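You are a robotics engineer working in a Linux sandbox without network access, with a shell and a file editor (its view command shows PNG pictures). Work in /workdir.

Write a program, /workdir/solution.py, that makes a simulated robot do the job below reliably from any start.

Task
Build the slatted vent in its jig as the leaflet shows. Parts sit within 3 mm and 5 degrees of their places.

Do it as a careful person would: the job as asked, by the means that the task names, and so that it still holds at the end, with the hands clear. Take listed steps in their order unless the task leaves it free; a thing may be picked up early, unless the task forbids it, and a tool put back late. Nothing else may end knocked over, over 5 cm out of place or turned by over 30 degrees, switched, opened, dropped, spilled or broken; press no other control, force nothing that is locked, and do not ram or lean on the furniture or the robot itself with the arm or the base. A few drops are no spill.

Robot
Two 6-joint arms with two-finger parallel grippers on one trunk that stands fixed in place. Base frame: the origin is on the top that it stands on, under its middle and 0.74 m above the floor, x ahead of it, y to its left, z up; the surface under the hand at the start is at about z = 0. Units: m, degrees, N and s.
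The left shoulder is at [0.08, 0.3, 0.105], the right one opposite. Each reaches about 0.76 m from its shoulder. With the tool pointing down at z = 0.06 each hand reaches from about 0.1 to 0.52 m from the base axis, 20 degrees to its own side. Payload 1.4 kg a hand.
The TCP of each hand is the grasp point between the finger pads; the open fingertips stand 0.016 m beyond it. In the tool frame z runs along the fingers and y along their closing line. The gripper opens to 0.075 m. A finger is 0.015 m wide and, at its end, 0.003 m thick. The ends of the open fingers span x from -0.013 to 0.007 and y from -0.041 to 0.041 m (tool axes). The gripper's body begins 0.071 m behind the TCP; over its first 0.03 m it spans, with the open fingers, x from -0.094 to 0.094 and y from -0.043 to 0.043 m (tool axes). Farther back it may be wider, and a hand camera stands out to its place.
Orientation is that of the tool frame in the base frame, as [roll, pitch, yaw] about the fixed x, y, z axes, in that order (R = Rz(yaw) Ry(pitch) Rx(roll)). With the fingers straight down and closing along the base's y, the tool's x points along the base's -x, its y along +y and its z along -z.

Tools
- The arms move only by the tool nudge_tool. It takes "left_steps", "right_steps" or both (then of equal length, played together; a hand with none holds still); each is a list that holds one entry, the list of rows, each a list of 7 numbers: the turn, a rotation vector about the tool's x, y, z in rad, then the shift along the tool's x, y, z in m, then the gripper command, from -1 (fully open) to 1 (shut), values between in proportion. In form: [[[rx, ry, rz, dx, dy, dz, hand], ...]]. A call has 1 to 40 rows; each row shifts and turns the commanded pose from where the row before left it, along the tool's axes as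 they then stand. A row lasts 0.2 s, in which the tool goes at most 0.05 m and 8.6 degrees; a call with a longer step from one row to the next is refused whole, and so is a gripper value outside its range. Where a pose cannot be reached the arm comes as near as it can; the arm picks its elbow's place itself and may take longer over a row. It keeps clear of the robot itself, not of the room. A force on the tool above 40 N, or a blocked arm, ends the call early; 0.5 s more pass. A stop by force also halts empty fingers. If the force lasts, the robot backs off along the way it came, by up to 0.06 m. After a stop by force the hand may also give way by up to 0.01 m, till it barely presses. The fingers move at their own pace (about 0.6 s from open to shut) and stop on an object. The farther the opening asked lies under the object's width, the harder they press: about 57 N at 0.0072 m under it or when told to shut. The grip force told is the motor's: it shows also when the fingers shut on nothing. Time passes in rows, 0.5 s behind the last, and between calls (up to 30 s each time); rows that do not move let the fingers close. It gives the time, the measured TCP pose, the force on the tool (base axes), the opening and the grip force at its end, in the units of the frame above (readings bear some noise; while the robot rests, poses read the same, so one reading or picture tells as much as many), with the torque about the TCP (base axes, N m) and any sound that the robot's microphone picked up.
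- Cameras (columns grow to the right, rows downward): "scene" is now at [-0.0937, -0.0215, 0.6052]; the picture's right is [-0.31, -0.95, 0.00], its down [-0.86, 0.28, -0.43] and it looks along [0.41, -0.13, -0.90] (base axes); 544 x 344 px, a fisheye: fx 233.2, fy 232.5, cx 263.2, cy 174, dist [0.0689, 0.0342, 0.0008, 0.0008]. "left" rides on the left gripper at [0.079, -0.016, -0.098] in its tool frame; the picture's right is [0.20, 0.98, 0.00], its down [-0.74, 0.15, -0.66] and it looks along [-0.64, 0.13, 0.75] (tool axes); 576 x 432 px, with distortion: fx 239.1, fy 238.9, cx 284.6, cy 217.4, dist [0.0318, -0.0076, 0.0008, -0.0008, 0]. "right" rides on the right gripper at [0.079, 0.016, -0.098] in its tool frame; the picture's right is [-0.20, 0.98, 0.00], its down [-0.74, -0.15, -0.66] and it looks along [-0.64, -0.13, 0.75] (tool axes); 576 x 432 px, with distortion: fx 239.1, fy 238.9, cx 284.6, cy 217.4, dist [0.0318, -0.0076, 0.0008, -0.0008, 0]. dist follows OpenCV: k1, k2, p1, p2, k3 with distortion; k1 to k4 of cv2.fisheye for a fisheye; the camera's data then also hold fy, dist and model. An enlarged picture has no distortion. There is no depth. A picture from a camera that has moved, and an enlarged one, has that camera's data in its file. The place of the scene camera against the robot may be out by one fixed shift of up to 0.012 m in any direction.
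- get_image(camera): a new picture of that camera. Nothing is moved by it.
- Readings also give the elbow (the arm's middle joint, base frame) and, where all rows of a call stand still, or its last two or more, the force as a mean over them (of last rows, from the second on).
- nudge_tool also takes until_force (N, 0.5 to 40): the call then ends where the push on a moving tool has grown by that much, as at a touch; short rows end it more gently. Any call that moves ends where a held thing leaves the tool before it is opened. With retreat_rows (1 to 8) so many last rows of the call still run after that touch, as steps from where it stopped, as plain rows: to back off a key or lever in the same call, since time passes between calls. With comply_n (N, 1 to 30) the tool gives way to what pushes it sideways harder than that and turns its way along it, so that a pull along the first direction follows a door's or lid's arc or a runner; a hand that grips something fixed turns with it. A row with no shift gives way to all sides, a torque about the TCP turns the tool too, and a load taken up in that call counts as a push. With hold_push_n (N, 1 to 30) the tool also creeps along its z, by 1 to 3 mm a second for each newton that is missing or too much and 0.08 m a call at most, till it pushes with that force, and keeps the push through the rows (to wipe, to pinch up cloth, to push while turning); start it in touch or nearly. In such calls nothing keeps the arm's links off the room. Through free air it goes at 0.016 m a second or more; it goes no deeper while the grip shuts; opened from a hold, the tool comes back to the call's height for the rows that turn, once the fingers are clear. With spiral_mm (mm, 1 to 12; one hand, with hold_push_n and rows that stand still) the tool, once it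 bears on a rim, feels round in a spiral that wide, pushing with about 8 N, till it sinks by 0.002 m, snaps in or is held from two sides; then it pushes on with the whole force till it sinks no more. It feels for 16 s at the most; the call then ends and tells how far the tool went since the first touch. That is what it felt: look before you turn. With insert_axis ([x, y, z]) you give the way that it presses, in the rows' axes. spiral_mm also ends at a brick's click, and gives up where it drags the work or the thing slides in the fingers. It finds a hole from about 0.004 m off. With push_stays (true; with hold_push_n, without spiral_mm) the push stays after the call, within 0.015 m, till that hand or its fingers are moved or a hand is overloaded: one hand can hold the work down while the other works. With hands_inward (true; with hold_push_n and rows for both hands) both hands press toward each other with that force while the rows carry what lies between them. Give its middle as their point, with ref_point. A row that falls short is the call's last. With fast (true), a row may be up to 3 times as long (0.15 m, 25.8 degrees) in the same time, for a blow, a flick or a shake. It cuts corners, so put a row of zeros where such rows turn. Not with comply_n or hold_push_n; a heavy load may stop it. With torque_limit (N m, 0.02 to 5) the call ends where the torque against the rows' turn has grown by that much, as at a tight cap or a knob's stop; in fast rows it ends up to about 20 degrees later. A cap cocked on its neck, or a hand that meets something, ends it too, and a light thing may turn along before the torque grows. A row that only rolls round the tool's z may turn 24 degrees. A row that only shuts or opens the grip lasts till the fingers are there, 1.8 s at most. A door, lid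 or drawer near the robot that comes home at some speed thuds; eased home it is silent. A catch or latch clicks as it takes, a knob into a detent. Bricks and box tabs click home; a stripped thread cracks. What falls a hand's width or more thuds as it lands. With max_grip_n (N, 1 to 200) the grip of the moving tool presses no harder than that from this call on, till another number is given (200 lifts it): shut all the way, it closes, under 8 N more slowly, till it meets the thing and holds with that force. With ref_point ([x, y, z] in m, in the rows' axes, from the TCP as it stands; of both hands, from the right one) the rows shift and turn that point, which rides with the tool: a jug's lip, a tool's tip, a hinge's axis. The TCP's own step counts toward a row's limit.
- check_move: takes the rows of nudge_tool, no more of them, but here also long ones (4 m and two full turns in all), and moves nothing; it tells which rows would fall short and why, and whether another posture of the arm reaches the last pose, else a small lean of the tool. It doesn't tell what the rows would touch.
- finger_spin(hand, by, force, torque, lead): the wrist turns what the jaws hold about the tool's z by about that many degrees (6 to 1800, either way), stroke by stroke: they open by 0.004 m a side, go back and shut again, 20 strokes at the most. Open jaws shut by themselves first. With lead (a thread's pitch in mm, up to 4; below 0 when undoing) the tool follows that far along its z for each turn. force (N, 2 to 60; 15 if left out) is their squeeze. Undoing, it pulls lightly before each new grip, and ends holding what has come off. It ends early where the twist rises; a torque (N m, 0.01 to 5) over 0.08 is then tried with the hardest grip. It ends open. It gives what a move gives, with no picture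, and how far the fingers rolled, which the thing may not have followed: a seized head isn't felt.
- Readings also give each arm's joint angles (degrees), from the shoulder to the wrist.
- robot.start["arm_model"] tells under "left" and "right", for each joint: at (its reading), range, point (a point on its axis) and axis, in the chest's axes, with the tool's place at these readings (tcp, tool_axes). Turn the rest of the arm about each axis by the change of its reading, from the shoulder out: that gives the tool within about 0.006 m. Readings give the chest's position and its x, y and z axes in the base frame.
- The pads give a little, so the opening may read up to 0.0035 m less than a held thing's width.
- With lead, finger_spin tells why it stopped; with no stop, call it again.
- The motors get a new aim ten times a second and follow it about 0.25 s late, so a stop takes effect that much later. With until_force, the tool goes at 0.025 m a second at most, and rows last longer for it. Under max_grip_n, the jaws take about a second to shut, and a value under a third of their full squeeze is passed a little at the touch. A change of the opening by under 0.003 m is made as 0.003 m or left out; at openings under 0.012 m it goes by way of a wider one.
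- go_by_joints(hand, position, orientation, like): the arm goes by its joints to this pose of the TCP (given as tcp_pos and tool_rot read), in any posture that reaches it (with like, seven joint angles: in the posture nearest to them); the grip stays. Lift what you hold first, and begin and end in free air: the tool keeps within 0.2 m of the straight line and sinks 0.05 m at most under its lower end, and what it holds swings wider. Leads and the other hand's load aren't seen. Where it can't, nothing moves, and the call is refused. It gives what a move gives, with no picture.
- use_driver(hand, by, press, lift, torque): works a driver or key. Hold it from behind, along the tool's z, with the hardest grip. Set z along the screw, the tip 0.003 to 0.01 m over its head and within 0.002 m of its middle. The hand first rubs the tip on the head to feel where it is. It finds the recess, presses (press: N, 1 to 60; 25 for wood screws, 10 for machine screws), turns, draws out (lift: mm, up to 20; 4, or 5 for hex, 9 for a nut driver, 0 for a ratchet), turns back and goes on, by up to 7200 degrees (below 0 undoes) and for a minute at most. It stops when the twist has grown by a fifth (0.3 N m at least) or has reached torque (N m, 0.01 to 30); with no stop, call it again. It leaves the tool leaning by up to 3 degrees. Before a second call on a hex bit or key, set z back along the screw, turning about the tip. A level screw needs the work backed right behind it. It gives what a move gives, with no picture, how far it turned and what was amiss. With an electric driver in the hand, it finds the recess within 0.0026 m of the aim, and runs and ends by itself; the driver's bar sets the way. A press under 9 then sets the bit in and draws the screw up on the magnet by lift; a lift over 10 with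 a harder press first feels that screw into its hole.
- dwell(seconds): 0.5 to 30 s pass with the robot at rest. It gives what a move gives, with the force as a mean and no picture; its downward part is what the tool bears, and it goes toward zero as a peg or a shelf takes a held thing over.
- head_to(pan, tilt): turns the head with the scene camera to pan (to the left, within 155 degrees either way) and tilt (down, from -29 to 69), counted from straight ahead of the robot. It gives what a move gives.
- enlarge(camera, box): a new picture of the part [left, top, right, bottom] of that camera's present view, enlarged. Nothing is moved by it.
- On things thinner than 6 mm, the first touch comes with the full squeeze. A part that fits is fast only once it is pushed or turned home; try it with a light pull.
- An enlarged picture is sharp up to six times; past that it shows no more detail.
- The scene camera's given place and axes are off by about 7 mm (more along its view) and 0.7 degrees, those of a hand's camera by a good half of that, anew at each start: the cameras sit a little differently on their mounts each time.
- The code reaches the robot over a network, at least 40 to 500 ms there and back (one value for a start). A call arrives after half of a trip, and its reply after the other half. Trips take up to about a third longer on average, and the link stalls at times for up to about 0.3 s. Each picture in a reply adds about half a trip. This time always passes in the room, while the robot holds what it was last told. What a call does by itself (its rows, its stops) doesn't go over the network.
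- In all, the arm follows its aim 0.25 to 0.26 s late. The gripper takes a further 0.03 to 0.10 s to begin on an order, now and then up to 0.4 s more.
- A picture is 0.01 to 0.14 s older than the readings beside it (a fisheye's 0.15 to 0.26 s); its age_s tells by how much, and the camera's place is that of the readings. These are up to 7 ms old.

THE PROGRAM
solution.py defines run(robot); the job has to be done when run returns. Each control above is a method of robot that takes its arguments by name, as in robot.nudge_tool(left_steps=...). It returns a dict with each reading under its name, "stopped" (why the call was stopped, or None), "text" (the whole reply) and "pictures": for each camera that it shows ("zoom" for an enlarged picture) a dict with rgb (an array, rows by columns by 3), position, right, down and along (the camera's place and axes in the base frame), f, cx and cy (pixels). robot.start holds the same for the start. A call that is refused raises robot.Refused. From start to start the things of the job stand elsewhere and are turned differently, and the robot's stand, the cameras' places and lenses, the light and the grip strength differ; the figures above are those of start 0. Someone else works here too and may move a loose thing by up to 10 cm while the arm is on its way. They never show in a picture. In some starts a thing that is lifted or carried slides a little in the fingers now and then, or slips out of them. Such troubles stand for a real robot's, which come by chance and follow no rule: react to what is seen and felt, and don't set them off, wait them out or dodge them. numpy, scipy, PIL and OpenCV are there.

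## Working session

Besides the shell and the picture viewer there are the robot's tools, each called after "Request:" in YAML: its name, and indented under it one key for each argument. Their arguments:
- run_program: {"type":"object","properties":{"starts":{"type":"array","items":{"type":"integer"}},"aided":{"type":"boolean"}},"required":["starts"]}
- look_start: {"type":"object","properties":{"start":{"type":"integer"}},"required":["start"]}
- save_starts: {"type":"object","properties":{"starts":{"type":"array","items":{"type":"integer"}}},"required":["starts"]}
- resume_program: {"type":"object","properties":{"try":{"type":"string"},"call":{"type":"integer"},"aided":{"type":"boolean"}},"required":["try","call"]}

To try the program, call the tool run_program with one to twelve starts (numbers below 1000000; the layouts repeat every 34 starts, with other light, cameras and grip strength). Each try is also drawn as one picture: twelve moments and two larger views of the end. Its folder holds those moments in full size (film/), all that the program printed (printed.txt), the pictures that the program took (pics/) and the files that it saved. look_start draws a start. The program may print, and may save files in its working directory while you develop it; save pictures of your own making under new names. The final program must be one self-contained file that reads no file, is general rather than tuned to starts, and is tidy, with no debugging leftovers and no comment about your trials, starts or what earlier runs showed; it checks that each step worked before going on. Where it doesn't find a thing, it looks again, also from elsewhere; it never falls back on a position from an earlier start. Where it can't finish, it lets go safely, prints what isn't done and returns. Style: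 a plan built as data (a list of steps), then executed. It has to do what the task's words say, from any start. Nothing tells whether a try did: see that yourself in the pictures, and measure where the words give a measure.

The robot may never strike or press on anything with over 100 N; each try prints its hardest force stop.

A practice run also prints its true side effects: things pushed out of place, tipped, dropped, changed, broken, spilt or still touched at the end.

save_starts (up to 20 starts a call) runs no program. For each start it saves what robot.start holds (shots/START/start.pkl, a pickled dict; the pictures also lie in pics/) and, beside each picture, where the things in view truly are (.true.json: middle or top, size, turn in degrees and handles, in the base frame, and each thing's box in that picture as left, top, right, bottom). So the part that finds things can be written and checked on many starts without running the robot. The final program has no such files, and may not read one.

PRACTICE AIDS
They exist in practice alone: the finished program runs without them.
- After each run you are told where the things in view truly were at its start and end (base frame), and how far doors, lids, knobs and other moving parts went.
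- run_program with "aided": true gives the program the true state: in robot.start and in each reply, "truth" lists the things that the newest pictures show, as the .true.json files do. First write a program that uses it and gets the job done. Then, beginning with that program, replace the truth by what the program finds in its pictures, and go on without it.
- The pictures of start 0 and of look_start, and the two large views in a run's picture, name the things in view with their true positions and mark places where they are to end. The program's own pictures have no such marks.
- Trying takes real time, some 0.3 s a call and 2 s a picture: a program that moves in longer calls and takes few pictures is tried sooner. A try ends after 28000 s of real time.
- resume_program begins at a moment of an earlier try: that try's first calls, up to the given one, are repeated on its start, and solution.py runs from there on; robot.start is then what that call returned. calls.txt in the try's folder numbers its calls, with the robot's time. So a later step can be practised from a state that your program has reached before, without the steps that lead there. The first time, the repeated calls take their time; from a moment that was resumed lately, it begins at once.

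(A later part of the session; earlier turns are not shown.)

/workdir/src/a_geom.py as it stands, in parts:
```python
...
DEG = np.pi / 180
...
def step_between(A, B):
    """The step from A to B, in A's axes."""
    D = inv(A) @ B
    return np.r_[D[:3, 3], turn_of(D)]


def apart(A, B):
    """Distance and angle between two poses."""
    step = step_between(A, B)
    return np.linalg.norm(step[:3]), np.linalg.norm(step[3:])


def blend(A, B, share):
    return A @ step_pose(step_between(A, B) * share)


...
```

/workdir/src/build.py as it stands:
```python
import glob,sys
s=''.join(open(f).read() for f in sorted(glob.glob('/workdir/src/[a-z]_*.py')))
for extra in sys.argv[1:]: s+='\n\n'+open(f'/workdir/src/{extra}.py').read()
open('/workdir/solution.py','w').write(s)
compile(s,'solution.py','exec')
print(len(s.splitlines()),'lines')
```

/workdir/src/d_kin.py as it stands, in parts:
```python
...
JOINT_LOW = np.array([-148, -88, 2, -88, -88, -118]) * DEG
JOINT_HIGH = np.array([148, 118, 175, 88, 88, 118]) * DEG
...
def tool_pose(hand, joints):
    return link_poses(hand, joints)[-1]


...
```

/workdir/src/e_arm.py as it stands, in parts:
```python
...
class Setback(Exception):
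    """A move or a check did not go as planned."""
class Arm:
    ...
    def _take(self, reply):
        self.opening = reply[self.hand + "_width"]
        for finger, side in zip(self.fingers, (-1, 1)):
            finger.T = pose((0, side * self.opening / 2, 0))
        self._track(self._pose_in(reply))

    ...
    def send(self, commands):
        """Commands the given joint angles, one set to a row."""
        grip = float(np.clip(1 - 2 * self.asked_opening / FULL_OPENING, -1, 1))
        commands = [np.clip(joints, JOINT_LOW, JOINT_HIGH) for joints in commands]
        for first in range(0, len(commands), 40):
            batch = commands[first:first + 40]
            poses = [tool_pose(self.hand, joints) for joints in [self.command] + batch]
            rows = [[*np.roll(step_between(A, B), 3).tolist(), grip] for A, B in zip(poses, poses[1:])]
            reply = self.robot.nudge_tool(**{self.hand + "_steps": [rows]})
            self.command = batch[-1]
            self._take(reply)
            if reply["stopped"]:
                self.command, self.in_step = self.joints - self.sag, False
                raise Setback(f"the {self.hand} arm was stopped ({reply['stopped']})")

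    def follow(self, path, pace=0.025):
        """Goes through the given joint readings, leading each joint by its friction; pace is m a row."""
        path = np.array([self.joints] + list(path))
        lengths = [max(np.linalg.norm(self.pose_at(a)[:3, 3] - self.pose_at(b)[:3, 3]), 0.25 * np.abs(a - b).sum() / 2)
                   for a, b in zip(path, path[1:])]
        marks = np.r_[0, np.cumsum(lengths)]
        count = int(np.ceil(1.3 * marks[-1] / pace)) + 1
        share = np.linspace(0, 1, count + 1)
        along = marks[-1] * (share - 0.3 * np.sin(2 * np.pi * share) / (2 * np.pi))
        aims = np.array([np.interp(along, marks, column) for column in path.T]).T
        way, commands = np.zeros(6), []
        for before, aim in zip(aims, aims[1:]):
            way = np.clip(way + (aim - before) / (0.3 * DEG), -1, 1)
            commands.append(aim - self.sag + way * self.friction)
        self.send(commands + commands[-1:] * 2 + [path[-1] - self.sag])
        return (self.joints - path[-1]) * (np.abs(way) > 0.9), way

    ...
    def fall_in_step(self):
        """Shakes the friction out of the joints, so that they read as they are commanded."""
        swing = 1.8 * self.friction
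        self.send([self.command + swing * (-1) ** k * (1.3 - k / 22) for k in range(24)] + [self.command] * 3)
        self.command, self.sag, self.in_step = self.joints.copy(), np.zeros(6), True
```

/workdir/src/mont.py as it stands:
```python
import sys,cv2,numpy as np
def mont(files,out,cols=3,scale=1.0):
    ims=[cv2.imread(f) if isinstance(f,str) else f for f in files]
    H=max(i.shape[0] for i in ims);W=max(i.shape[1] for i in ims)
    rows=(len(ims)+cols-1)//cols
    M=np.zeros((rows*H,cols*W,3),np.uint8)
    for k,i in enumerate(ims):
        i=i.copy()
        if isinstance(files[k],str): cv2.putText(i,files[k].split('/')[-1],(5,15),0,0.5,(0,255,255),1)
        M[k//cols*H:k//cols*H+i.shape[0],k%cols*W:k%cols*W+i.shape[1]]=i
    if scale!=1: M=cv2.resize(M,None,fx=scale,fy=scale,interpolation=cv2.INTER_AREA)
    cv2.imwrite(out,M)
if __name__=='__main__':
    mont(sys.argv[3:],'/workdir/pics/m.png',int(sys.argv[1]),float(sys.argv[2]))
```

Request:
run_program:
  starts: [0,1,2,3,4,5,6,7,8,9]
  aided: true

```text
start 0: the program crashed; ended at 7 s after 2 calls; force stops 0; side effects: none; picture: runs/008_start0/film.png
truly, at the start (base frame, m): near jamb middle [0.288, 0.21, 0.023], turned 179.0 degrees; end board middle [0.436, 0.107, 0.023], turned -4.0 degrees; long facing middle [0.365, 0.322, 0.006], turned 0.0 degrees; short facing middle [0.428, -0.404, 0.006], turned -2.0 degrees; far jamb middle [0.324, 0.273, 0.023], turned -2.0 degrees; end board middle [0.526, 0.012, 0.023], turned -13.0 degrees; long facing middle [0.383, 0.402, 0.006], turned -3.0 degrees; short facing middle [0.525, -0.328, 0.006], turned -163.0 degrees; cedar slat middle [0.288, -0.217, 0.028], turned -90.0 degrees; cedar slat middle [0.288, -0.255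, 0.028], turned -90.0 degrees; cedar slat middle [0.288, -0.293, 0.028], turned -90.0 degrees; cedar slat middle [0.288, -0.331, 0.028], turned -90.0 degrees; cedar slat middle [0.288, -0.369, 0.028], turned -90.0 degrees; cedar slat middle [0.288, -0.407, 0.028], turned -90.0 degrees; dowel middle [0.465, -0.073, 0.022], turned -90.0 degrees; dowel middle [0.465, -0.111, 0.022], turned -90.0 degrees
truly, at the end (base frame, m): near jamb middle [0.288, 0.21, 0.023], turned 179.0 degrees; end board middle [0.436, 0.107, 0.023], turned -4.0 degrees; long facing middle [0.365, 0.322, 0.006], turned 0.0 degrees; short facing middle [0.428, -0.404, 0.006], turned -2.0 degrees; far jamb middle [0.324, 0.273, 0.023], turned -2.0 degrees; end board middle [0.526, 0.012, 0.023], turned -13.0 degrees; long facing middle [0.383, 0.402, 0.006], turned -3.0 degrees; short facing middle [0.525, -0.328, 0.006], turned -163.0 degrees; cedar slat middle [0.288, -0.217, 0.028], turned -90.0 degrees; cedar slat middle [0.288, -0.255, 0.028], turned -90.0 degrees; cedar slat middle [0.288, -0.293, 0.028], turned -90.0 degrees; cedar slat middle [0.288, -0.331, 0.028], turned -90.0 degrees; cedar slat middle [0.288, -0.369, 0.028], turned -90.0 degrees; cedar slat middle [0.288, -0.407, 0.028], turned -90.0 degrees; dowel middle [0.465, -0.073, 0.022], turned -90.0 degrees; dowel middle [0.465, -0.111, 0.022], turned -90.0 degrees
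left [-0.14 -0.24 -0.24  0.28 -0.31 -0.04]
Traceback (most recent call last):
  File "solution.py", line 787, in run
    a.go([up,a.parked]); print(a.hand,(a.joints-a.command)/DEG); a.fall_in_step(); print((a.joints-a.parked)/DEG)
                                                                 ~~~~~~~~~~~~~~^^
  File "solution.py", line 777, in fall_in_step
    self.send([self.command + swing * (-1) ** k * (1.3 - k / 22) for k in range(24)] + [self.command] * 3)
    ~~~~~~~~~^^^^^^^^^^^^^^^^^^^^^^^^^^^^^^^^^^^^^^^^^^^^^^^^^^^^^^^^^^^^^^^^^^^^^^^^^^^^^^^^^^^^^^^^^^^^^
  File "solution.py", line 729, in send
    reply = self.robot.nudge_tool(**{self.hand + "_steps": [rows]})
Refused: row 2 steps farther than a row can; nothing moved

start 1: the program crashed; ended at 7 s after 2 calls; force stops 0; side effects: none; picture: runs/008_start1/film.png
truly, at the start (base frame, m): near jamb middle [0.328, 0.212, 0.023], turned -3.0 degrees; end board middle [0.444, 0.111, 0.023], turned 162.0 degrees; long facing middle [0.355, 0.315, 0.006], turned 177.0 degrees; short facing middle [0.418, -0.492, 0.006], turned 159.0 degrees; far jamb middle [0.338, 0.264, 0.023], turned 0.0 degrees; end board middle [0.514, 0.005, 0.023], turned -177.0 degrees; long facing middle [0.245, 0.476, 0.006], turned 158.0 degrees; short facing middle [0.551, -0.35, 0.006], turned 162.0 degrees; cedar slat middle [0.288, -0.217, 0.028], turned -90.0 degrees; cedar slat middle [0.288, -0.255, 0.028], turned -90.0 degrees; cedar slat middle [0.288, -0.293, 0.028], turned -90.0 degrees; cedar slat middle [0.288, -0.331, 0.028], turned -90.0 degrees; cedar slat middle [0.288, -0.369, 0.028], turned -90.0 degrees; cedar slat middle [0.288, -0.407, 0.028], turned -90.0 degrees; dowel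 middle [0.465, -0.035, 0.022], turned -90.0 degrees; dowel middle [0.465, -0.073, 0.022], turned -90.0 degrees
truly, at the end (base frame, m): near jamb middle [0.328, 0.212, 0.023], turned -3.0 degrees; end board middle [0.444, 0.111, 0.023], turned 162.0 degrees; long facing middle [0.355, 0.315, 0.006], turned 177.0 degrees; short facing middle [0.418, -0.492, 0.006], turned 159.0 degrees; far jamb middle [0.338, 0.264, 0.023], turned 0.0 degrees; end board middle [0.514, 0.005, 0.023], turned -177.0 degrees; long facing middle [0.245, 0.476, 0.006], turned 158.0 degrees; short facing middle [0.551, -0.35, 0.006], turned 162.0 degrees; cedar slat middle [0.288, -0.217, 0.028], turned -90.0 degrees; cedar slat middle [0.288, -0.255, 0.028], turned -90.0 degrees; cedar slat middle [0.288, -0.293, 0.028], turned -90.0 degrees; cedar slat middle [0.288, -0.331, 0.028], turned -90.0 degrees; cedar slat middle [0.288, -0.369, 0.028], turned -90.0 degrees; cedar slat middle [0.288, -0.407, 0.028], turned -90.0 degrees; dowel middle [0.465, -0.035, 0.022], turned -90.0 degrees; dowel middle [0.465, -0.073, 0.022], turned -90.0 degrees
left [ 0.16 -0.43  0.39 -0.16 -0.56  0.15]
Traceback (most recent call last):
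  File "solution.py", line 787, in run
    a.go([up,a.parked]); print(a.hand,(a.joints-a.command)/DEG); a.fall_in_step(); print((a.joints-a.parked)/DEG)
                                                                 ~~~~~~~~~~~~~~^^
  File "solution.py", line 777, in fall_in_step
    self.send([self.command + swing * (-1) ** k * (1.3 - k / 22) for k in range(24)] + [self.command] * 3)
    ~~~~~~~~~^^^^^^^^^^^^^^^^^^^^^^^^^^^^^^^^^^^^^^^^^^^^^^^^^^^^^^^^^^^^^^^^^^^^^^^^^^^^^^^^^^^^^^^^^^^^^
  File "solution.py", line 729, in send
    reply = self.robot.nudge_tool(**{self.hand + "_steps": [rows]})
Refused: row 2 steps farther than a row can; nothing moved

start 2: the program crashed; ended at 7 s after 2 calls; force stops 0; side effects: none; picture: runs/008_start2/film.png
truly, at the start (base frame, m): near jamb middle [0.271, 0.1, 0.023], turned 6.0 degrees; end board middle [0.509, -0.248, 0.023], turned 166.0 degrees; long facing middle [0.356, 0.204, 0.006], turned 0.0 degrees; short facing middle [0.461, -0.426, 0.006], turned 13.0 degrees; far jamb middle [0.365, 0.16, 0.023], turned 0.0 degrees; end board middle [0.473, -0.013, 0.023], turned 67.0 degrees; long facing middle [0.365, 0.364, 0.006], turned 36.0 degrees; short facing middle [0.341, -0.597, 0.006], turned -121.0 degrees; cedar slat middle [0.288, -0.317, 0.028], turned -90.0 degrees; cedar slat middle [0.288, -0.355, 0.028], turned -90.0 degrees; cedar slat middle [0.288, -0.393, 0.028], turned -90.0 degrees; cedar slat middle [0.288, -0.431, 0.028], turned -90.0 degrees; cedar slat middle [0.288, -0.469, 0.028], turned -90.0 degrees; cedar slat middle [0.288, -0.507, 0.028], turned -90.0 degrees; dowel middle [0.465, -0.135, 0.022], turned -90.0 degrees; dowel middle [0.465, -0.173, 0.022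], turned -90.0 degrees
truly, at the end (base frame, m): near jamb middle [0.271, 0.1, 0.023], turned 6.0 degrees; end board middle [0.509, -0.248, 0.023], turned 166.0 degrees; long facing middle [0.356, 0.204, 0.006], turned 0.0 degrees; short facing middle [0.461, -0.426, 0.006], turned 13.0 degrees; far jamb middle [0.365, 0.16, 0.023], turned 0.0 degrees; end board middle [0.473, -0.013, 0.023], turned 67.0 degrees; long facing middle [0.365, 0.364, 0.006], turned 36.0 degrees; short facing middle [0.341, -0.597, 0.006], turned -121.0 degrees; cedar slat middle [0.288, -0.317, 0.028], turned -90.0 degrees; cedar slat middle [0.288, -0.355, 0.028], turned -90.0 degrees; cedar slat middle [0.288, -0.393, 0.028], turned -90.0 degrees; cedar slat middle [0.288, -0.431, 0.028], turned -90.0 degrees; cedar slat middle [0.288, -0.469, 0.028], turned -90.0 degrees; cedar slat middle [0.288, -0.507, 0.028], turned -90.0 degrees; dowel middle [0.465, -0.135, 0.022], turned -90.0 degrees; dowel middle [0.465, -0.173, 0.022], turned -90.0 degrees
left [-0.15 -0.28  0.06  0.02 -0.71 -0.05]
Traceback (most recent call last):
  File "solution.py", line 787, in run
    a.go([up,a.parked]); print(a.hand,(a.joints-a.command)/DEG); a.fall_in_step(); print((a.joints-a.parked)/DEG)
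                                                                 ~~~~~~~~~~~~~~^^
  File "solution.py", line 777, in fall_in_step
    self.send([self.command + swing * (-1) ** k * (1.3 - k / 22) for k in range(24)] + [self.command] * 3)
    ~~~~~~~~~^^^^^^^^^^^^^^^^^^^^^^^^^^^^^^^^^^^^^^^^^^^^^^^^^^^^^^^^^^^^^^^^^^^^^^^^^^^^^^^^^^^^^^^^^^^^^
  File "solution.py", line 729, in send
    reply = self.robot.nudge_tool(**{self.hand + "_steps": [rows]})
Refused: row 2 steps farther than a row can; nothing moved

start 3: the program crashed; ended at 7 s after 2 calls; force stops 0; side effects: none; picture: runs/008_start3/film.png
truly, at the start (base frame, m): near jamb middle [0.388, 0.215, 0.023], turned -4.0 degrees; end board middle [0.427, 0.108, 0.023], turned -9.0 degrees; long facing middle [0.315, 0.335, 0.006], turned 3.0 degrees; short facing middle [0.429, -0.288, 0.006], turned -1.0 degrees; far jamb middle [0.408, 0.261, 0.023], turned 0.0 degrees; end board middle [0.499, 0.1, 0.023], turned -23.0 degrees; long facing middle [0.226, 0.43, 0.006], turned -180.0 degrees; short facing middle [0.499, -0.32, 0.006], turned 9.0 degrees; cedar slat middle [0.288, -0.217, 0.028], turned -90.0 degrees; cedar slat middle [0.288, -0.255, 0.028], turned -90.0 degrees; cedar slat middle [0.288, -0.293, 0.028], turned -90.0 degrees; cedar slat middle [0.288, -0.331, 0.028], turned -90.0 degrees; cedar slat middle [0.288, -0.369, 0.028], turned -90.0 degrees; cedar slat middle [0.288, -0.407, 0.028], turned -90.0 degrees; dowel middle [0.465, -0.073, 0.022], turned -90.0 degrees; dowel middle [0.465, -0.111, 0.022], turned -90.0 degrees
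truly, at the end (base frame, m): near jamb middle [0.388, 0.215, 0.023], turned -4.0 degrees; end board middle [0.427, 0.108, 0.023], turned -9.0 degrees; long facing middle [0.315, 0.335, 0.006], turned 3.0 degrees; short facing middle [0.429, -0.288, 0.006], turned -1.0 degrees; far jamb middle [0.408, 0.261, 0.023], turned 0.0 degrees; end board middle [0.499, 0.1, 0.023], turned -23.0 degrees; long facing middle [0.226, 0.43, 0.006], turned -180.0 degrees; short facing middle [0.499, -0.32, 0.006], turned 9.0 degrees; cedar slat middle [0.288, -0.217, 0.028], turned -90.0 degrees; cedar slat middle [0.288, -0.255, 0.028], turned -90.0 degrees; cedar slat middle [0.288, -0.293, 0.028], turned -90.0 degrees; cedar slat middle [0.288, -0.331, 0.028], turned -90.0 degrees; cedar slat middle [0.288, -0.369, 0.028], turned -90.0 degrees; cedar slat middle [0.288, -0.407, 0.028], turned -90.0 degrees; dowel middle [0.465, -0.073, 0.022], turned -90.0 degrees; dowel middle [0.465, -0.111, 0.022], turned -90.0 degrees
left [-0.02 -0.37 -0.07  0.04 -0.46 -0.21]
Traceback (most recent call last):
  File "solution.py", line 787, in run
    a.go([up,a.parked]); print(a.hand,(a.joints-a.command)/DEG); a.fall_in_step(); print((a.joints-a.parked)/DEG)
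                                                                 ~~~~~~~~~~~~~~^^
  File "solution.py", line 777, in fall_in_step
    self.send([self.command + swing * (-1) ** k * (1.3 - k / 22) for k in range(24)] + [self.command] * 3)
    ~~~~~~~~~^^^^^^^^^^^^^^^^^^^^^^^^^^^^^^^^^^^^^^^^^^^^^^^^^^^^^^^^^^^^^^^^^^^^^^^^^^^^^^^^^^^^^^^^^^^^^
  File "solution.py", line 729, in send
    reply = self.robot.nudge_tool(**{self.hand + "_steps": [rows]})
Refused: row 2 steps farther than a row can; nothing moved

start 4: the program crashed; ended at 7 s after 2 calls; force stops 0; side effects: none; picture: runs/008_start4/film.png
truly, at the start (base frame, m): near jamb middle [0.379, 0.114, 0.023], turned -1.0 degrees; end board middle [0.523, -0.263, 0.023], turned -5.0 degrees; long facing middle [0.36, 0.228, 0.006], turned -2.0 degrees; short facing middle [0.41, -0.405, 0.006], turned 2.0 degrees; far jamb middle [0.234, 0.168, 0.023], turned 176.0 degrees; end board middle [0.472, 0.019, 0.023], turned 54.0 degrees; long facing middle [0.395, 0.325, 0.006], turned -13.0 degrees; short facing middle [0.533, -0.467, 0.006], turned 168.0 degrees; cedar slat middle [0.288, -0.317, 0.028], turned -90.0 degrees; cedar slat middle [0.288, -0.355, 0.028], turned -90.0 degrees; cedar slat middle [0.288, -0.393, 0.028], turned -90.0 degrees; cedar slat middle [0.288, -0.431, 0.028], turned -90.0 degrees; cedar slat middle [0.288, -0.469, 0.028], turned -90.0 degrees; cedar slat middle [0.288, -0.507, 0.028], turned -90.0 degrees; dowel middle [0.465, -0.135, 0.022], turned -90.0 degrees; dowel middle [0.465, -0.173, 0.022], turned -90.0 degrees
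truly, at the end (base frame, m): near jamb middle [0.379, 0.114, 0.023], turned -1.0 degrees; end board middle [0.523, -0.263, 0.023], turned -5.0 degrees; long facing middle [0.36, 0.228, 0.006], turned -2.0 degrees; short facing middle [0.41, -0.405, 0.006], turned 2.0 degrees; far jamb middle [0.234, 0.168, 0.023], turned 176.0 degrees; end board middle [0.472, 0.019, 0.023], turned 54.0 degrees; long facing middle [0.395, 0.325, 0.006], turned -13.0 degrees; short facing middle [0.533, -0.467, 0.006], turned 168.0 degrees; cedar slat middle [0.288, -0.317, 0.028], turned -90.0 degrees; cedar slat middle [0.288, -0.355, 0.028], turned -90.0 degrees; cedar slat middle [0.288, -0.393, 0.028], turned -90.0 degrees; cedar slat middle [0.288, -0.431, 0.028], turned -90.0 degrees; cedar slat middle [0.288, -0.469, 0.028], turned -90.0 degrees; cedar slat middle [0.288, -0.507, 0.028], turned -90.0 degrees; dowel middle [0.465, -0.135, 0.022], turned -90.0 degrees; dowel middle [0.465, -0.173, 0.022], turned -90.0 degrees
left [-0.08 -0.43  0.19 -0.05 -0.87 -0.27]
Traceback (most recent call last):
  File "solution.py", line 787, in run
    a.go([up,a.parked]); print(a.hand,(a.joints-a.command)/DEG); a.fall_in_step(); print((a.joints-a.parked)/DEG)
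                                                                 ~~~~~~~~~~~~~~^^
  File "solution.py", line 777, in fall_in_step
    self.send([self.command + swing * (-1) ** k * (1.3 - k / 22) for k in range(24)] + [self.command] * 3)
    ~~~~~~~~~^^^^^^^^^^^^^^^^^^^^^^^^^^^^^^^^^^^^^^^^^^^^^^^^^^^^^^^^^^^^^^^^^^^^^^^^^^^^^^^^^^^^^^^^^^^^^
  File "solution.py", line 729, in send
    reply = self.robot.nudge_tool(**{self.hand + "_steps": [rows]})
Refused: row 2 steps farther than a row can; nothing moved

start 5: the program crashed; ended at 7 s after 2 calls; force stops 0; side effects: none; picture: runs/008_start5/film.png
truly, at the start (base frame, m): near jamb middle [0.407, 0.198, 0.023], turned -1.0 degrees; end board middle [0.443, 0.086, 0.023], turned -1.0 degrees; long facing middle [0.356, 0.339, 0.006], turned 3.0 degrees; short facing middle [0.412, -0.282, 0.006], turned 3.0 degrees; far jamb middle [0.328, 0.262, 0.023], turned 3.0 degrees; end board middle [0.518, 0.094, 0.023], turned -8.0 degrees; long facing middle [0.25, 0.44, 0.006], turned 168.0 degrees; short facing middle [0.493, -0.349, 0.006], turned -7.0 degrees; cedar slat middle [0.288, -0.217, 0.028], turned -90.0 degrees; cedar slat middle [0.288, -0.255, 0.028], turned -90.0 degrees; cedar slat middle [0.288, -0.293, 0.028], turned -90.0 degrees; cedar slat middle [0.288, -0.331, 0.028], turned -90.0 degrees; cedar slat middle [0.288, -0.369, 0.028], turned -90.0 degrees; cedar slat middle [0.288, -0.407, 0.028], turned -90.0 degrees; dowel middle [0.465, -0.035, 0.022], turned -90.0 degrees; dowel middle [0.465, -0.073, 0.022], turned -90.0 degrees
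truly, at the end (base frame, m): near jamb middle [0.407, 0.198, 0.023], turned -1.0 degrees; end board middle [0.443, 0.086, 0.023], turned -1.0 degrees; long facing middle [0.356, 0.339, 0.006], turned 3.0 degrees; short facing middle [0.412, -0.282, 0.006], turned 3.0 degrees; far jamb middle [0.328, 0.262, 0.023], turned 3.0 degrees; end board middle [0.518, 0.094, 0.023], turned -8.0 degrees; long facing middle [0.25, 0.44, 0.006], turned 168.0 degrees; short facing middle [0.493, -0.349, 0.006], turned -7.0 degrees; cedar slat middle [0.288, -0.217, 0.028], turned -90.0 degrees; cedar slat middle [0.288, -0.255, 0.028], turned -90.0 degrees; cedar slat middle [0.288, -0.293, 0.028], turned -90.0 degrees; cedar slat middle [0.288, -0.331, 0.028], turned -90.0 degrees; cedar slat middle [0.288, -0.369, 0.028], turned -90.0 degrees; cedar slat middle [0.288, -0.407, 0.028], turned -90.0 degrees; dowel middle [0.465, -0.035, 0.022], turned -90.0 degrees; dowel middle [0.465, -0.073, 0.022], turned -90.0 degrees
left [ 0.06 -0.53 -0.07  0.39 -0.25  0.93]
Traceback (most recent call last):
  File "solution.py", line 787, in run
    a.go([up,a.parked]); print(a.hand,(a.joints-a.command)/DEG); a.fall_in_step(); print((a.joints-a.parked)/DEG)
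                                                                 ~~~~~~~~~~~~~~^^
  File "solution.py", line 777, in fall_in_step
    self.send([self.command + swing * (-1) ** k * (1.3 - k / 22) for k in range(24)] + [self.command] * 3)
    ~~~~~~~~~^^^^^^^^^^^^^^^^^^^^^^^^^^^^^^^^^^^^^^^^^^^^^^^^^^^^^^^^^^^^^^^^^^^^^^^^^^^^^^^^^^^^^^^^^^^^^
  File "solution.py", line 729, in send
    reply = self.robot.nudge_tool(**{self.hand + "_steps": [rows]})
Refused: row 2 steps farther than a row can; nothing moved

start 6: the program crashed; ended at 7 s after 2 calls; force stops 0; side effects: none; picture: runs/008_start6/film.png
truly, at the start (base frame, m): near jamb middle [0.34, 0.142, 0.023], turned -177.0 degrees; end board middle [0.516, 0.024, 0.023], turned 143.0 degrees; long facing middle [0.371, 0.271, 0.006], turned 177.0 degrees; short facing middle [0.416, -0.365, 0.006], turned -1.0 degrees; far jamb middle [0.355, 0.199, 0.023], turned 4.0 degrees; end board middle [0.429, -0.173, 0.023], turned -177.0 degrees; long facing middle [0.379, 0.394, 0.006], turned -5.0 degrees; short facing middle [0.497, -0.398, 0.006], turned 11.0 degrees; cedar slat middle [0.288, -0.267, 0.028], turned -90.0 degrees; cedar slat middle [0.288, -0.305, 0.028], turned -90.0 degrees; cedar slat middle [0.288, -0.343, 0.028], turned -90.0 degrees; cedar slat middle [0.288, -0.381, 0.028], turned -90.0 degrees; cedar slat middle [0.288, -0.419, 0.028], turned -90.0 degrees; cedar slat middle [0.288, -0.457, 0.028], turned -90.0 degrees; dowel middle [0.465, -0.085, 0.022], turned -90.0 degrees; dowel middle [0.465, -0.123, 0.022], turned -90.0 degrees
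truly, at the end (base frame, m): near jamb middle [0.34, 0.142, 0.023], turned -177.0 degrees; end board middle [0.516, 0.024, 0.023], turned 143.0 degrees; long facing middle [0.371, 0.271, 0.006], turned 177.0 degrees; short facing middle [0.416, -0.365, 0.006], turned -1.0 degrees; far jamb middle [0.355, 0.199, 0.023], turned 4.0 degrees; end board middle [0.429, -0.173, 0.023], turned -177.0 degrees; long facing middle [0.379, 0.394, 0.006], turned -5.0 degrees; short facing middle [0.497, -0.398, 0.006], turned 11.0 degrees; cedar slat middle [0.288, -0.267, 0.028], turned -90.0 degrees; cedar slat middle [0.288, -0.305, 0.028], turned -90.0 degrees; cedar slat middle [0.288, -0.343, 0.028], turned -90.0 degrees; cedar slat middle [0.288, -0.381, 0.028], turned -90.0 degrees; cedar slat middle [0.288, -0.419, 0.028], turned -90.0 degrees; cedar slat middle [0.288, -0.457, 0.028], turned -90.0 degrees; dowel middle [0.465, -0.085, 0.022], turned -90.0 degrees; dowel middle [0.465, -0.123, 0.022], turned -90.0 degrees
left [-0.2  -0.23  0.1  -0.28 -0.49  0.39]
Traceback (most recent call last):
  File "solution.py", line 787, in run
    a.go([up,a.parked]); print(a.hand,(a.joints-a.command)/DEG); a.fall_in_step(); print((a.joints-a.parked)/DEG)
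                                                                 ~~~~~~~~~~~~~~^^
  File "solution.py", line 777, in fall_in_step
    self.send([self.command + swing * (-1) ** k * (1.3 - k / 22) for k in range(24)] + [self.command] * 3)
    ~~~~~~~~~^^^^^^^^^^^^^^^^^^^^^^^^^^^^^^^^^^^^^^^^^^^^^^^^^^^^^^^^^^^^^^^^^^^^^^^^^^^^^^^^^^^^^^^^^^^^^
  File "solution.py", line 729, in send
    reply = self.robot.nudge_tool(**{self.hand + "_steps": [rows]})
Refused: row 2 steps farther than a row can; nothing moved

start 7: the program crashed; ended at 7 s after 2 calls; force stops 0; side effects: none; picture: runs/008_start7/film.png
truly, at the start (base frame, m): near jamb middle [0.392, 0.195, 0.023], turned -5.0 degrees; end board middle [0.451, 0.087, 0.023], turned 1.0 degrees; long facing middle [0.357, 0.317, 0.006], turned -4.0 degrees; far jamb middle [0.307, 0.258, 0.023], turned 3.0 degrees; end board middle [0.517, 0.026, 0.023], turned -171.0 degrees; long facing middle [0.395, 0.493, 0.006], turned -18.0 degrees; short facing middle [0.504, -0.287, 0.006], turned -160.0 degrees; cedar slat middle [0.288, -0.217, 0.028], turned -90.0 degrees; cedar slat middle [0.288, -0.255, 0.028], turned -90.0 degrees; cedar slat middle [0.288, -0.293, 0.028], turned -90.0 degrees; cedar slat middle [0.288, -0.331, 0.028], turned -90.0 degrees; cedar slat middle [0.288, -0.369, 0.028], turned -90.0 degrees; cedar slat middle [0.288, -0.407, 0.028], turned -90.0 degrees; dowel middle [0.465, -0.035, 0.022], turned -90.0 degrees; dowel middle [0.465, -0.073, 0.022], turned -90.0 degrees; dowel middle [0.465, -0.111, 0.022], turned -90.0 degrees
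truly, at the end (base frame, m): near jamb middle [0.392, 0.195, 0.023], turned -5.0 degrees; end board middle [0.451, 0.087, 0.023], turned 1.0 degrees; long facing middle [0.357, 0.317, 0.006], turned -4.0 degrees; far jamb middle [0.307, 0.258, 0.023], turned 3.0 degrees; end board middle [0.517, 0.026, 0.023], turned -171.0 degrees; long facing middle [0.395, 0.493, 0.006], turned -18.0 degrees; short facing middle [0.504, -0.287, 0.006], turned -160.0 degrees; cedar slat middle [0.288, -0.217, 0.028], turned -90.0 degrees; cedar slat middle [0.288, -0.255, 0.028], turned -90.0 degrees; cedar slat middle [0.288, -0.293, 0.028], turned -90.0 degrees; cedar slat middle [0.288, -0.331, 0.028], turned -90.0 degrees; cedar slat middle [0.288, -0.369, 0.028], turned -90.0 degrees; cedar slat middle [0.288, -0.407, 0.028], turned -90.0 degrees; dowel middle [0.465, -0.035, 0.022], turned -90.0 degrees; dowel middle [0.465, -0.073, 0.022], turned -90.0 degrees; dowel middle [0.465, -0.111, 0.022], turned -90.0 degrees
left [-0.21 -0.8   0.39 -0.3  -0.04  0.57]
Traceback (most recent call last):
  File "solution.py", line 787, in run
    a.go([up,a.parked]); print(a.hand,(a.joints-a.command)/DEG); a.fall_in_step(); print((a.joints-a.parked)/DEG)
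                                                                 ~~~~~~~~~~~~~~^^
  File "solution.py", line 777, in fall_in_step
    self.send([self.command + swing * (-1) ** k * (1.3 - k / 22) for k in range(24)] + [self.command] * 3)
    ~~~~~~~~~^^^^^^^^^^^^^^^^^^^^^^^^^^^^^^^^^^^^^^^^^^^^^^^^^^^^^^^^^^^^^^^^^^^^^^^^^^^^^^^^^^^^^^^^^^^^^
  File "solution.py", line 729, in send
    reply = self.robot.nudge_tool(**{self.hand + "_steps": [rows]})
Refused: row 2 steps farther than a row can; nothing moved

start 8: the program crashed; ended at 7 s after 2 calls; force stops 0; side effects: none; picture: runs/008_start8/film.png
truly, at the start (base frame, m): near jamb middle [0.297, 0.205, 0.023], turned -3.0 degrees; end board middle [0.449, 0.094, 0.023], turned 9.0 degrees; long facing middle [0.441, 0.326, 0.006], turned 2.0 degrees; short facing middle [0.41, -0.514, 0.006], turned 67.0 degrees; far jamb middle [0.368, 0.257, 0.023], turned -3.0 degrees; end board middle [0.496, 0.148, 0.023], turned 5.0 degrees; long facing middle [0.29, 0.472, 0.006], turned 13.0 degrees; short facing middle [0.532, -0.27, 0.006], turned -9.0 degrees; cedar slat middle [0.288, -0.217, 0.028], turned -90.0 degrees; cedar slat middle [0.288, -0.255, 0.028], turned -90.0 degrees; cedar slat middle [0.288, -0.293, 0.028], turned -90.0 degrees; cedar slat middle [0.288, -0.331, 0.028], turned -90.0 degrees; cedar slat middle [0.288, -0.369, 0.028], turned -90.0 degrees; cedar slat middle [0.288, -0.407, 0.028], turned -90.0 degrees; dowel middle [0.465, -0.073, 0.022], turned -90.0 degrees; dowel middle [0.465, -0.111, 0.022], turned -90.0 degrees
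truly, at the end (base frame, m): near jamb middle [0.297, 0.205, 0.023], turned -3.0 degrees; end board middle [0.449, 0.094, 0.023], turned 9.0 degrees; long facing middle [0.441, 0.326, 0.006], turned 2.0 degrees; short facing middle [0.41, -0.514, 0.006], turned 67.0 degrees; far jamb middle [0.368, 0.257, 0.023], turned -3.0 degrees; end board middle [0.496, 0.148, 0.023], turned 5.0 degrees; long facing middle [0.29, 0.472, 0.006], turned 13.0 degrees; short facing middle [0.532, -0.27, 0.006], turned -9.0 degrees; cedar slat middle [0.288, -0.217, 0.028], turned -90.0 degrees; cedar slat middle [0.288, -0.255, 0.028], turned -90.0 degrees; cedar slat middle [0.288, -0.293, 0.028], turned -90.0 degrees; cedar slat middle [0.288, -0.331, 0.028], turned -90.0 degrees; cedar slat middle [0.288, -0.369, 0.028], turned -90.0 degrees; cedar slat middle [0.288, -0.407, 0.028], turned -90.0 degrees; dowel middle [0.465, -0.073, 0.022], turned -90.0 degrees; dowel middle [0.465, -0.111, 0.022], turned -90.0 degrees
left [ 0.07 -0.61  0.37  0.04 -0.66  0.16]
Traceback (most recent call last):
  File "solution.py", line 787, in run
    a.go([up,a.parked]); print(a.hand,(a.joints-a.command)/DEG); a.fall_in_step(); print((a.joints-a.parked)/DEG)
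                                                                 ~~~~~~~~~~~~~~^^
  File "solution.py", line 777, in fall_in_step
    self.send([self.command + swing * (-1) ** k * (1.3 - k / 22) for k in range(24)] + [self.command] * 3)
    ~~~~~~~~~^^^^^^^^^^^^^^^^^^^^^^^^^^^^^^^^^^^^^^^^^^^^^^^^^^^^^^^^^^^^^^^^^^^^^^^^^^^^^^^^^^^^^^^^^^^^^
  File "solution.py", line 729, in send
    reply = self.robot.nudge_tool(**{self.hand + "_steps": [rows]})
Refused: row 2 steps farther than a row can; nothing moved

start 9: the program crashed; ended at 7 s after 2 calls; force stops 0; side effects: none; picture: runs/008_start9/film.png
truly, at the start (base frame, m): near jamb middle [0.344, 0.207, 0.023], turned -1.0 degrees; end board middle [0.443, 0.096, 0.023], turned 8.0 degrees; long facing middle [0.39, 0.32, 0.006], turned 5.0 degrees; short facing middle [0.458, -0.34, 0.006], turned -168.0 degrees; far jamb middle [0.391, 0.249, 0.023], turned 2.0 degrees; end board middle [0.539, 0.038, 0.023], turned 6.0 degrees; long facing middle [0.282, 0.402, 0.006], turned -7.0 degrees; short facing middle [0.511, -0.141, 0.006], turned 174.0 degrees; cedar slat middle [0.288, -0.217, 0.028], turned -90.0 degrees; cedar slat middle [0.288, -0.255, 0.028], turned -90.0 degrees; cedar slat middle [0.288, -0.293, 0.028], turned -90.0 degrees; cedar slat middle [0.288, -0.331, 0.028], turned -90.0 degrees; cedar slat middle [0.288, -0.369, 0.028], turned -90.0 degrees; cedar slat middle [0.288, -0.407, 0.028], turned -90.0 degrees; dowel middle [0.465, -0.073, 0.022], turned -90.0 degrees; dowel middle [0.465, -0.111, 0.022], turned -90.0 degrees
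truly, at the end (base frame, m): near jamb middle [0.344, 0.207, 0.023], turned -1.0 degrees; end board middle [0.443, 0.096, 0.023], turned 8.0 degrees; long facing middle [0.39, 0.32, 0.006], turned 5.0 degrees; short facing middle [0.458, -0.34, 0.006], turned -168.0 degrees; far jamb middle [0.391, 0.249, 0.023], turned 2.0 degrees; end board middle [0.539, 0.038, 0.023], turned 6.0 degrees; long facing middle [0.282, 0.402, 0.006], turned -7.0 degrees; short facing middle [0.511, -0.141, 0.006], turned 174.0 degrees; cedar slat middle [0.288, -0.217, 0.028], turned -90.0 degrees; cedar slat middle [0.288, -0.255, 0.028], turned -90.0 degrees; cedar slat middle [0.288, -0.293, 0.028], turned -90.0 degrees; cedar slat middle [0.288, -0.331, 0.028], turned -90.0 degrees; cedar slat middle [0.288, -0.369, 0.028], turned -90.0 degrees; cedar slat middle [0.288, -0.407, 0.028], turned -90.0 degrees; dowel middle [0.465, -0.073, 0.022], turned -90.0 degrees; dowel middle [0.465, -0.111, 0.022], turned -90.0 degrees
left [-0.25 -0.59  0.04 -0.16 -0.25  0.53]
Traceback (most recent call last):
  File "solution.py", line 787, in run
    a.go([up,a.parked]); print(a.hand,(a.joints-a.command)/DEG); a.fall_in_step(); print((a.joints-a.parked)/DEG)
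                                                                 ~~~~~~~~~~~~~~^^
  File "solution.py", line 777, in fall_in_step
    self.send([self.command + swing * (-1) ** k * (1.3 - k / 22) for k in range(24)] + [self.command] * 3)
    ~~~~~~~~~^^^^^^^^^^^^^^^^^^^^^^^^^^^^^^^^^^^^^^^^^^^^^^^^^^^^^^^^^^^^^^^^^^^^^^^^^^^^^^^^^^^^^^^^^^^^^
  File "solution.py", line 729, in send
    reply = self.robot.nudge_tool(**{self.hand + "_steps": [rows]})
Refused: row 2 steps farther than a row can; nothing moved
```

```bash
cd /workdir && python3 - <<'E'
s=open('src/e_arm.py').read()
old=s[s.index("        commands = [np.clip(joints, JOINT_LOW"):s.index("    def follow(")]
new='''        rows, last = [], self.command
        for joints in np.clip(commands, JOINT_LOW, JOINT_HIGH):
            A, B = tool_pose(self.hand, last), tool_pose(self.hand, joints)
            count = int((np.array(apart(A, B)) / (0.048, 8.4 * DEG)).max()) + 1
            poses = [blend(A, B, k / count) for k in range(count + 1)]
            rows += [[*np.roll(step_between(P, Q), 3).tolist(), grip] for P, Q in zip(poses, poses[1:])]
            last = joints
        for first in range(0, len(rows), 40):
            reply = self.robot.nudge_tool(**{self.hand + "_steps": [rows[first:first + 40]]})
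            self._take(reply)
            if reply["stopped"]:
                self.command, self.in_step = self.joints - self.sag, False
                raise Setback(f"the {self.hand} arm was stopped ({reply['stopped']})")
        self.command = last

'''
s=s.replace(old,new)
s=s.replace("swing = 1.8 * self.friction","swing = np.array([0.8, 1.8, 1.3, 1.2, 1.2, 1.1]) * DEG")
open('src/e_arm.py','w').write(s)
E
python3 src/build.py x8; rm -rf runs/008_*
```

```text
799 lines
```

Request:
run_program:
  starts: [2]
  aided: true

```text
start 2: the program ran to its end; ended at 33 s after 10 calls; force stops 0; side effects: none; picture: runs/009_start2/film.png
truly, at the start (base frame, m): near jamb middle [0.271, 0.1, 0.023], turned 6.0 degrees; end board middle [0.509, -0.248, 0.023], turned 166.0 degrees; long facing middle [0.356, 0.204, 0.006], turned 0.0 degrees; short facing middle [0.461, -0.426, 0.006], turned 13.0 degrees; far jamb middle [0.365, 0.16, 0.023], turned 0.0 degrees; end board middle [0.473, -0.013, 0.023], turned 67.0 degrees; long facing middle [0.365, 0.364, 0.006], turned 36.0 degrees; short facing middle [0.341, -0.597, 0.006], turned -121.0 degrees; cedar slat middle [0.288, -0.317, 0.028], turned -90.0 degrees; cedar slat middle [0.288, -0.355, 0.028], turned -90.0 degrees; cedar slat middle [0.288, -0.393, 0.028], turned -90.0 degrees; cedar slat middle [0.288, -0.431, 0.028], turned -90.0 degrees; cedar slat middle [0.288, -0.469, 0.028], turned -90.0 degrees; cedar slat middle [0.288, -0.507, 0.028], turned -90.0 degrees; dowel middle [0.465, -0.135, 0.022], turned -90.0 degrees; dowel middle [0.465, -0.173, 0.022], turned -90.0 degrees
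truly, at the end (base frame, m): near jamb middle [0.271, 0.1, 0.023], turned 6.0 degrees; end board middle [0.509, -0.248, 0.023], turned 166.0 degrees; long facing middle [0.356, 0.204, 0.006], turned 0.0 degrees; short facing middle [0.461, -0.426, 0.006], turned 13.0 degrees; far jamb middle [0.365, 0.16, 0.023], turned 0.0 degrees; end board middle [0.473, -0.013, 0.023], turned 67.0 degrees; long facing middle [0.365, 0.364, 0.006], turned 36.0 degrees; short facing middle [0.341, -0.597, 0.006], turned -121.0 degrees; cedar slat middle [0.288, -0.317, 0.028], turned -90.0 degrees; cedar slat middle [0.288, -0.355, 0.028], turned -90.0 degrees; cedar slat middle [0.288, -0.393, 0.028], turned -90.0 degrees; cedar slat middle [0.288, -0.431, 0.028], turned -90.0 degrees; cedar slat middle [0.288, -0.469, 0.028], turned -90.0 degrees; cedar slat middle [0.288, -0.507, 0.028], turned -90.0 degrees
left [-0.15 -0.12 -0.12  0.04 -0.71 -0.05]
[-0.07  0.22  0.21 -0.03 -0.02 -0.07]
right [-0.06 -0.28 -0.17  0.15  0.5  -0.35]
[-0.19  0.07 -0.02  0.05 -0.12 -0.09]
[345, 105, 483, 231]
[258, 103, 396, 235]
[154, 103, 298, 234]
[69, 104, 209, 233]
```

```bash
cd /workdir && ls runs/009_start2/pics; python3 src/mont.py 3 1.0 runs/009_start2/pics/00[1-9]*.png
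```

```text
000_left.json
000_left.png
000_right.json
000_right.png
000_scene.json
000_scene.png
010_scene.json
010_scene.png
011_zoom.json
011_zoom.png
012_zoom.json
012_zoom.png
013_zoom.json
013_zoom.png
014_zoom.json
014_zoom.png[ WARN:0@0.007] global loadsave.cpp:275 findDecoder imread_('runs/009_start2/pics/00[1-9]*.png'): can't open/read file: check file path/integrity
Traceback (most recent call last):
  File "/workdir/src/mont.py", line 14, in <module>
    mont(sys.argv[3:],'/workdir/pics/m.png',int(sys.argv[1]),float(sys.argv[2]))
    ~~~~^^^^^^^^^^^^^^^^^^^^^^^^^^^^^^^^^^^^^^^^^^^^^^^^^^^^^^^^^^^^^^^^^^^^^^^^
  File "/workdir/src/mont.py", line 4, in mont
    H=max(i.shape[0] for i in ims);W=max(i.shape[1] for i in ims)
  File "/workdir/src/mont.py", line 4, in <genexpr>
    H=max(i.shape[0] for i in ims);W=max(i.shape[1] for i in ims)
          ^^^^^^^
AttributeError: 'NoneType' object has no attribute 'shape'
```

View /workdir/pics/m.png

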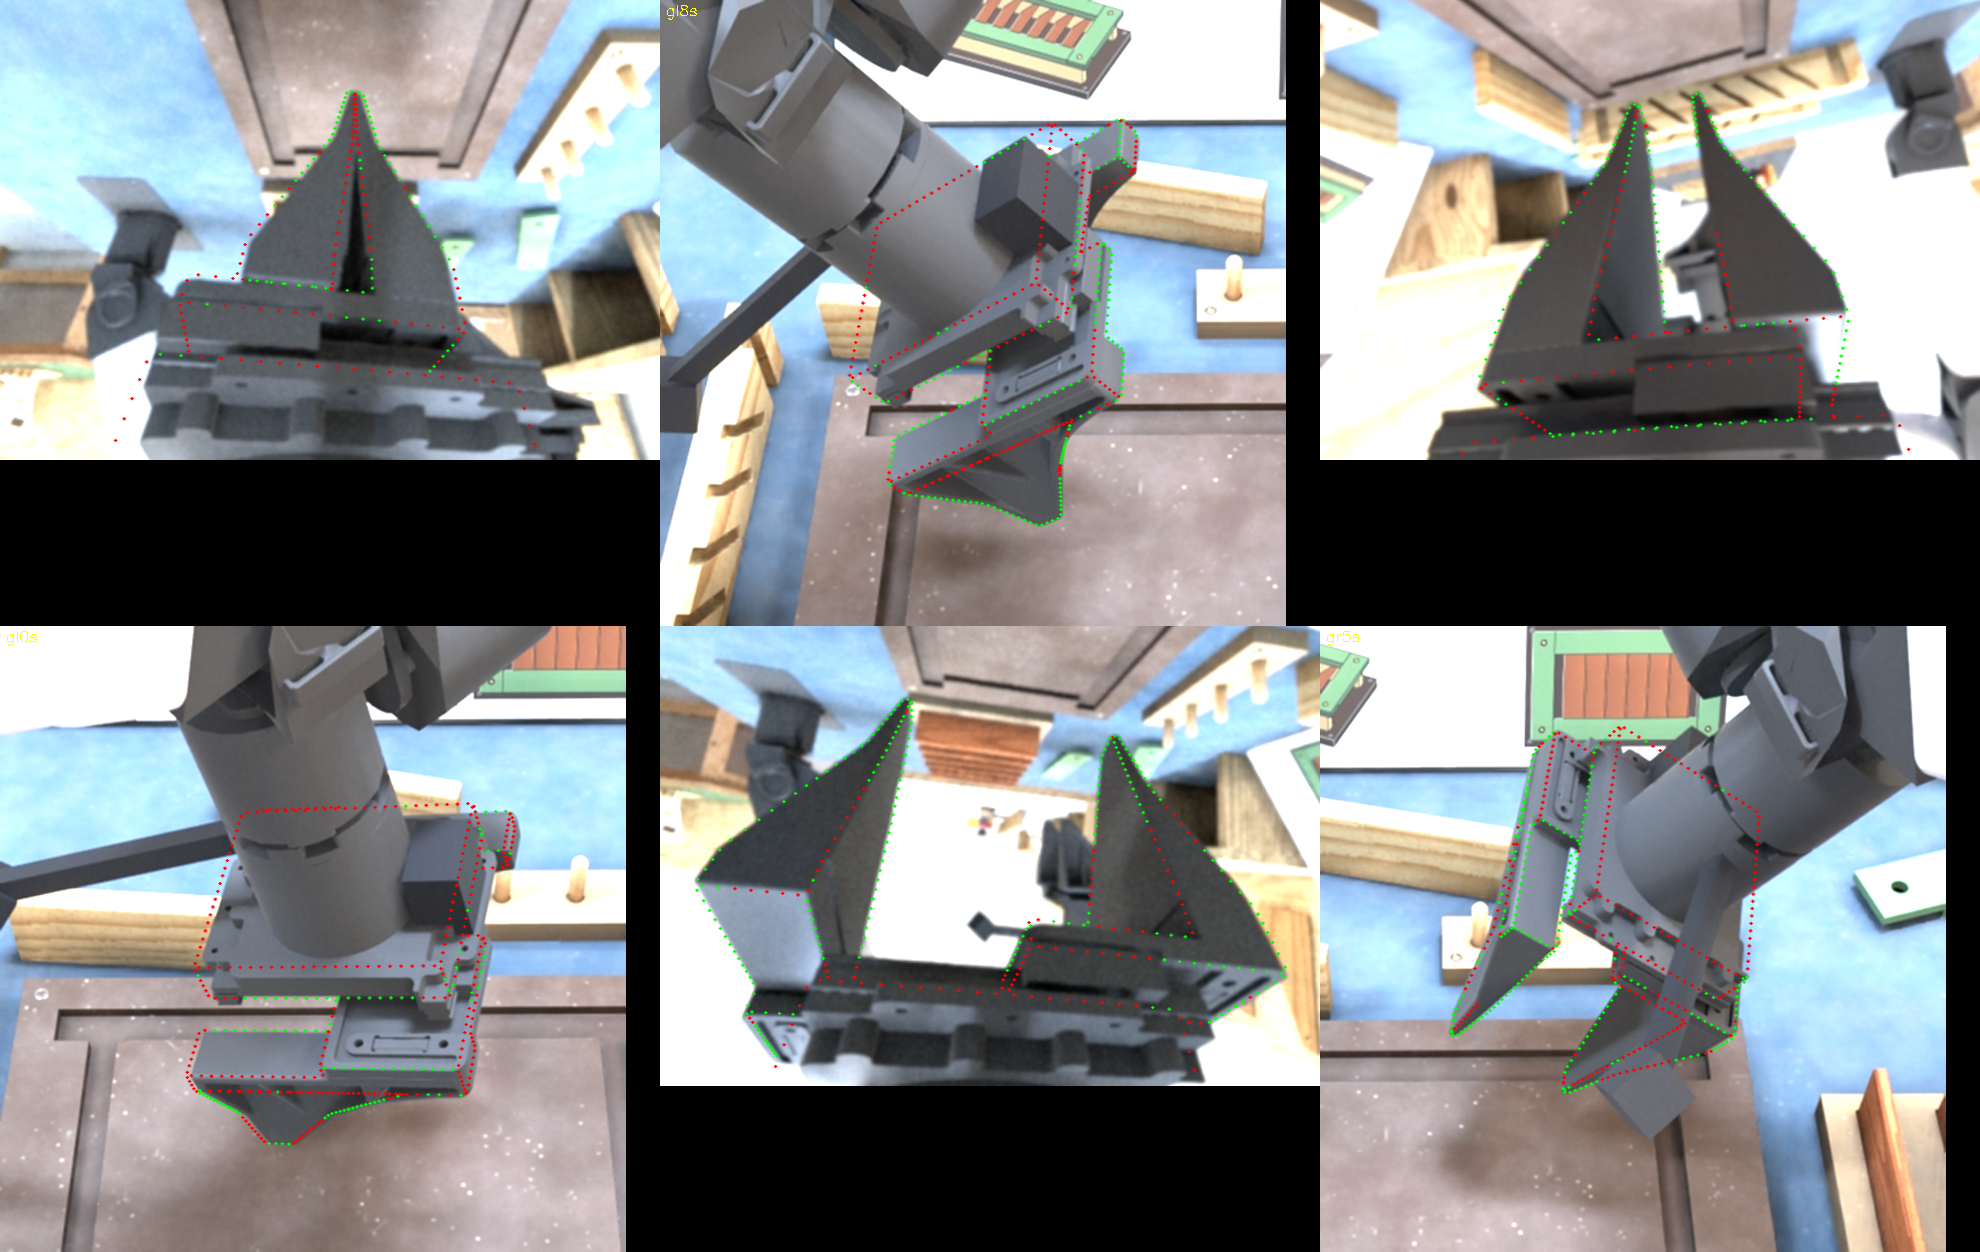

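```bash
cd /workdir && python3 src/mont.py 3 1.0 runs/009_start2/pics/01*.png
```

```text
(no output)
```

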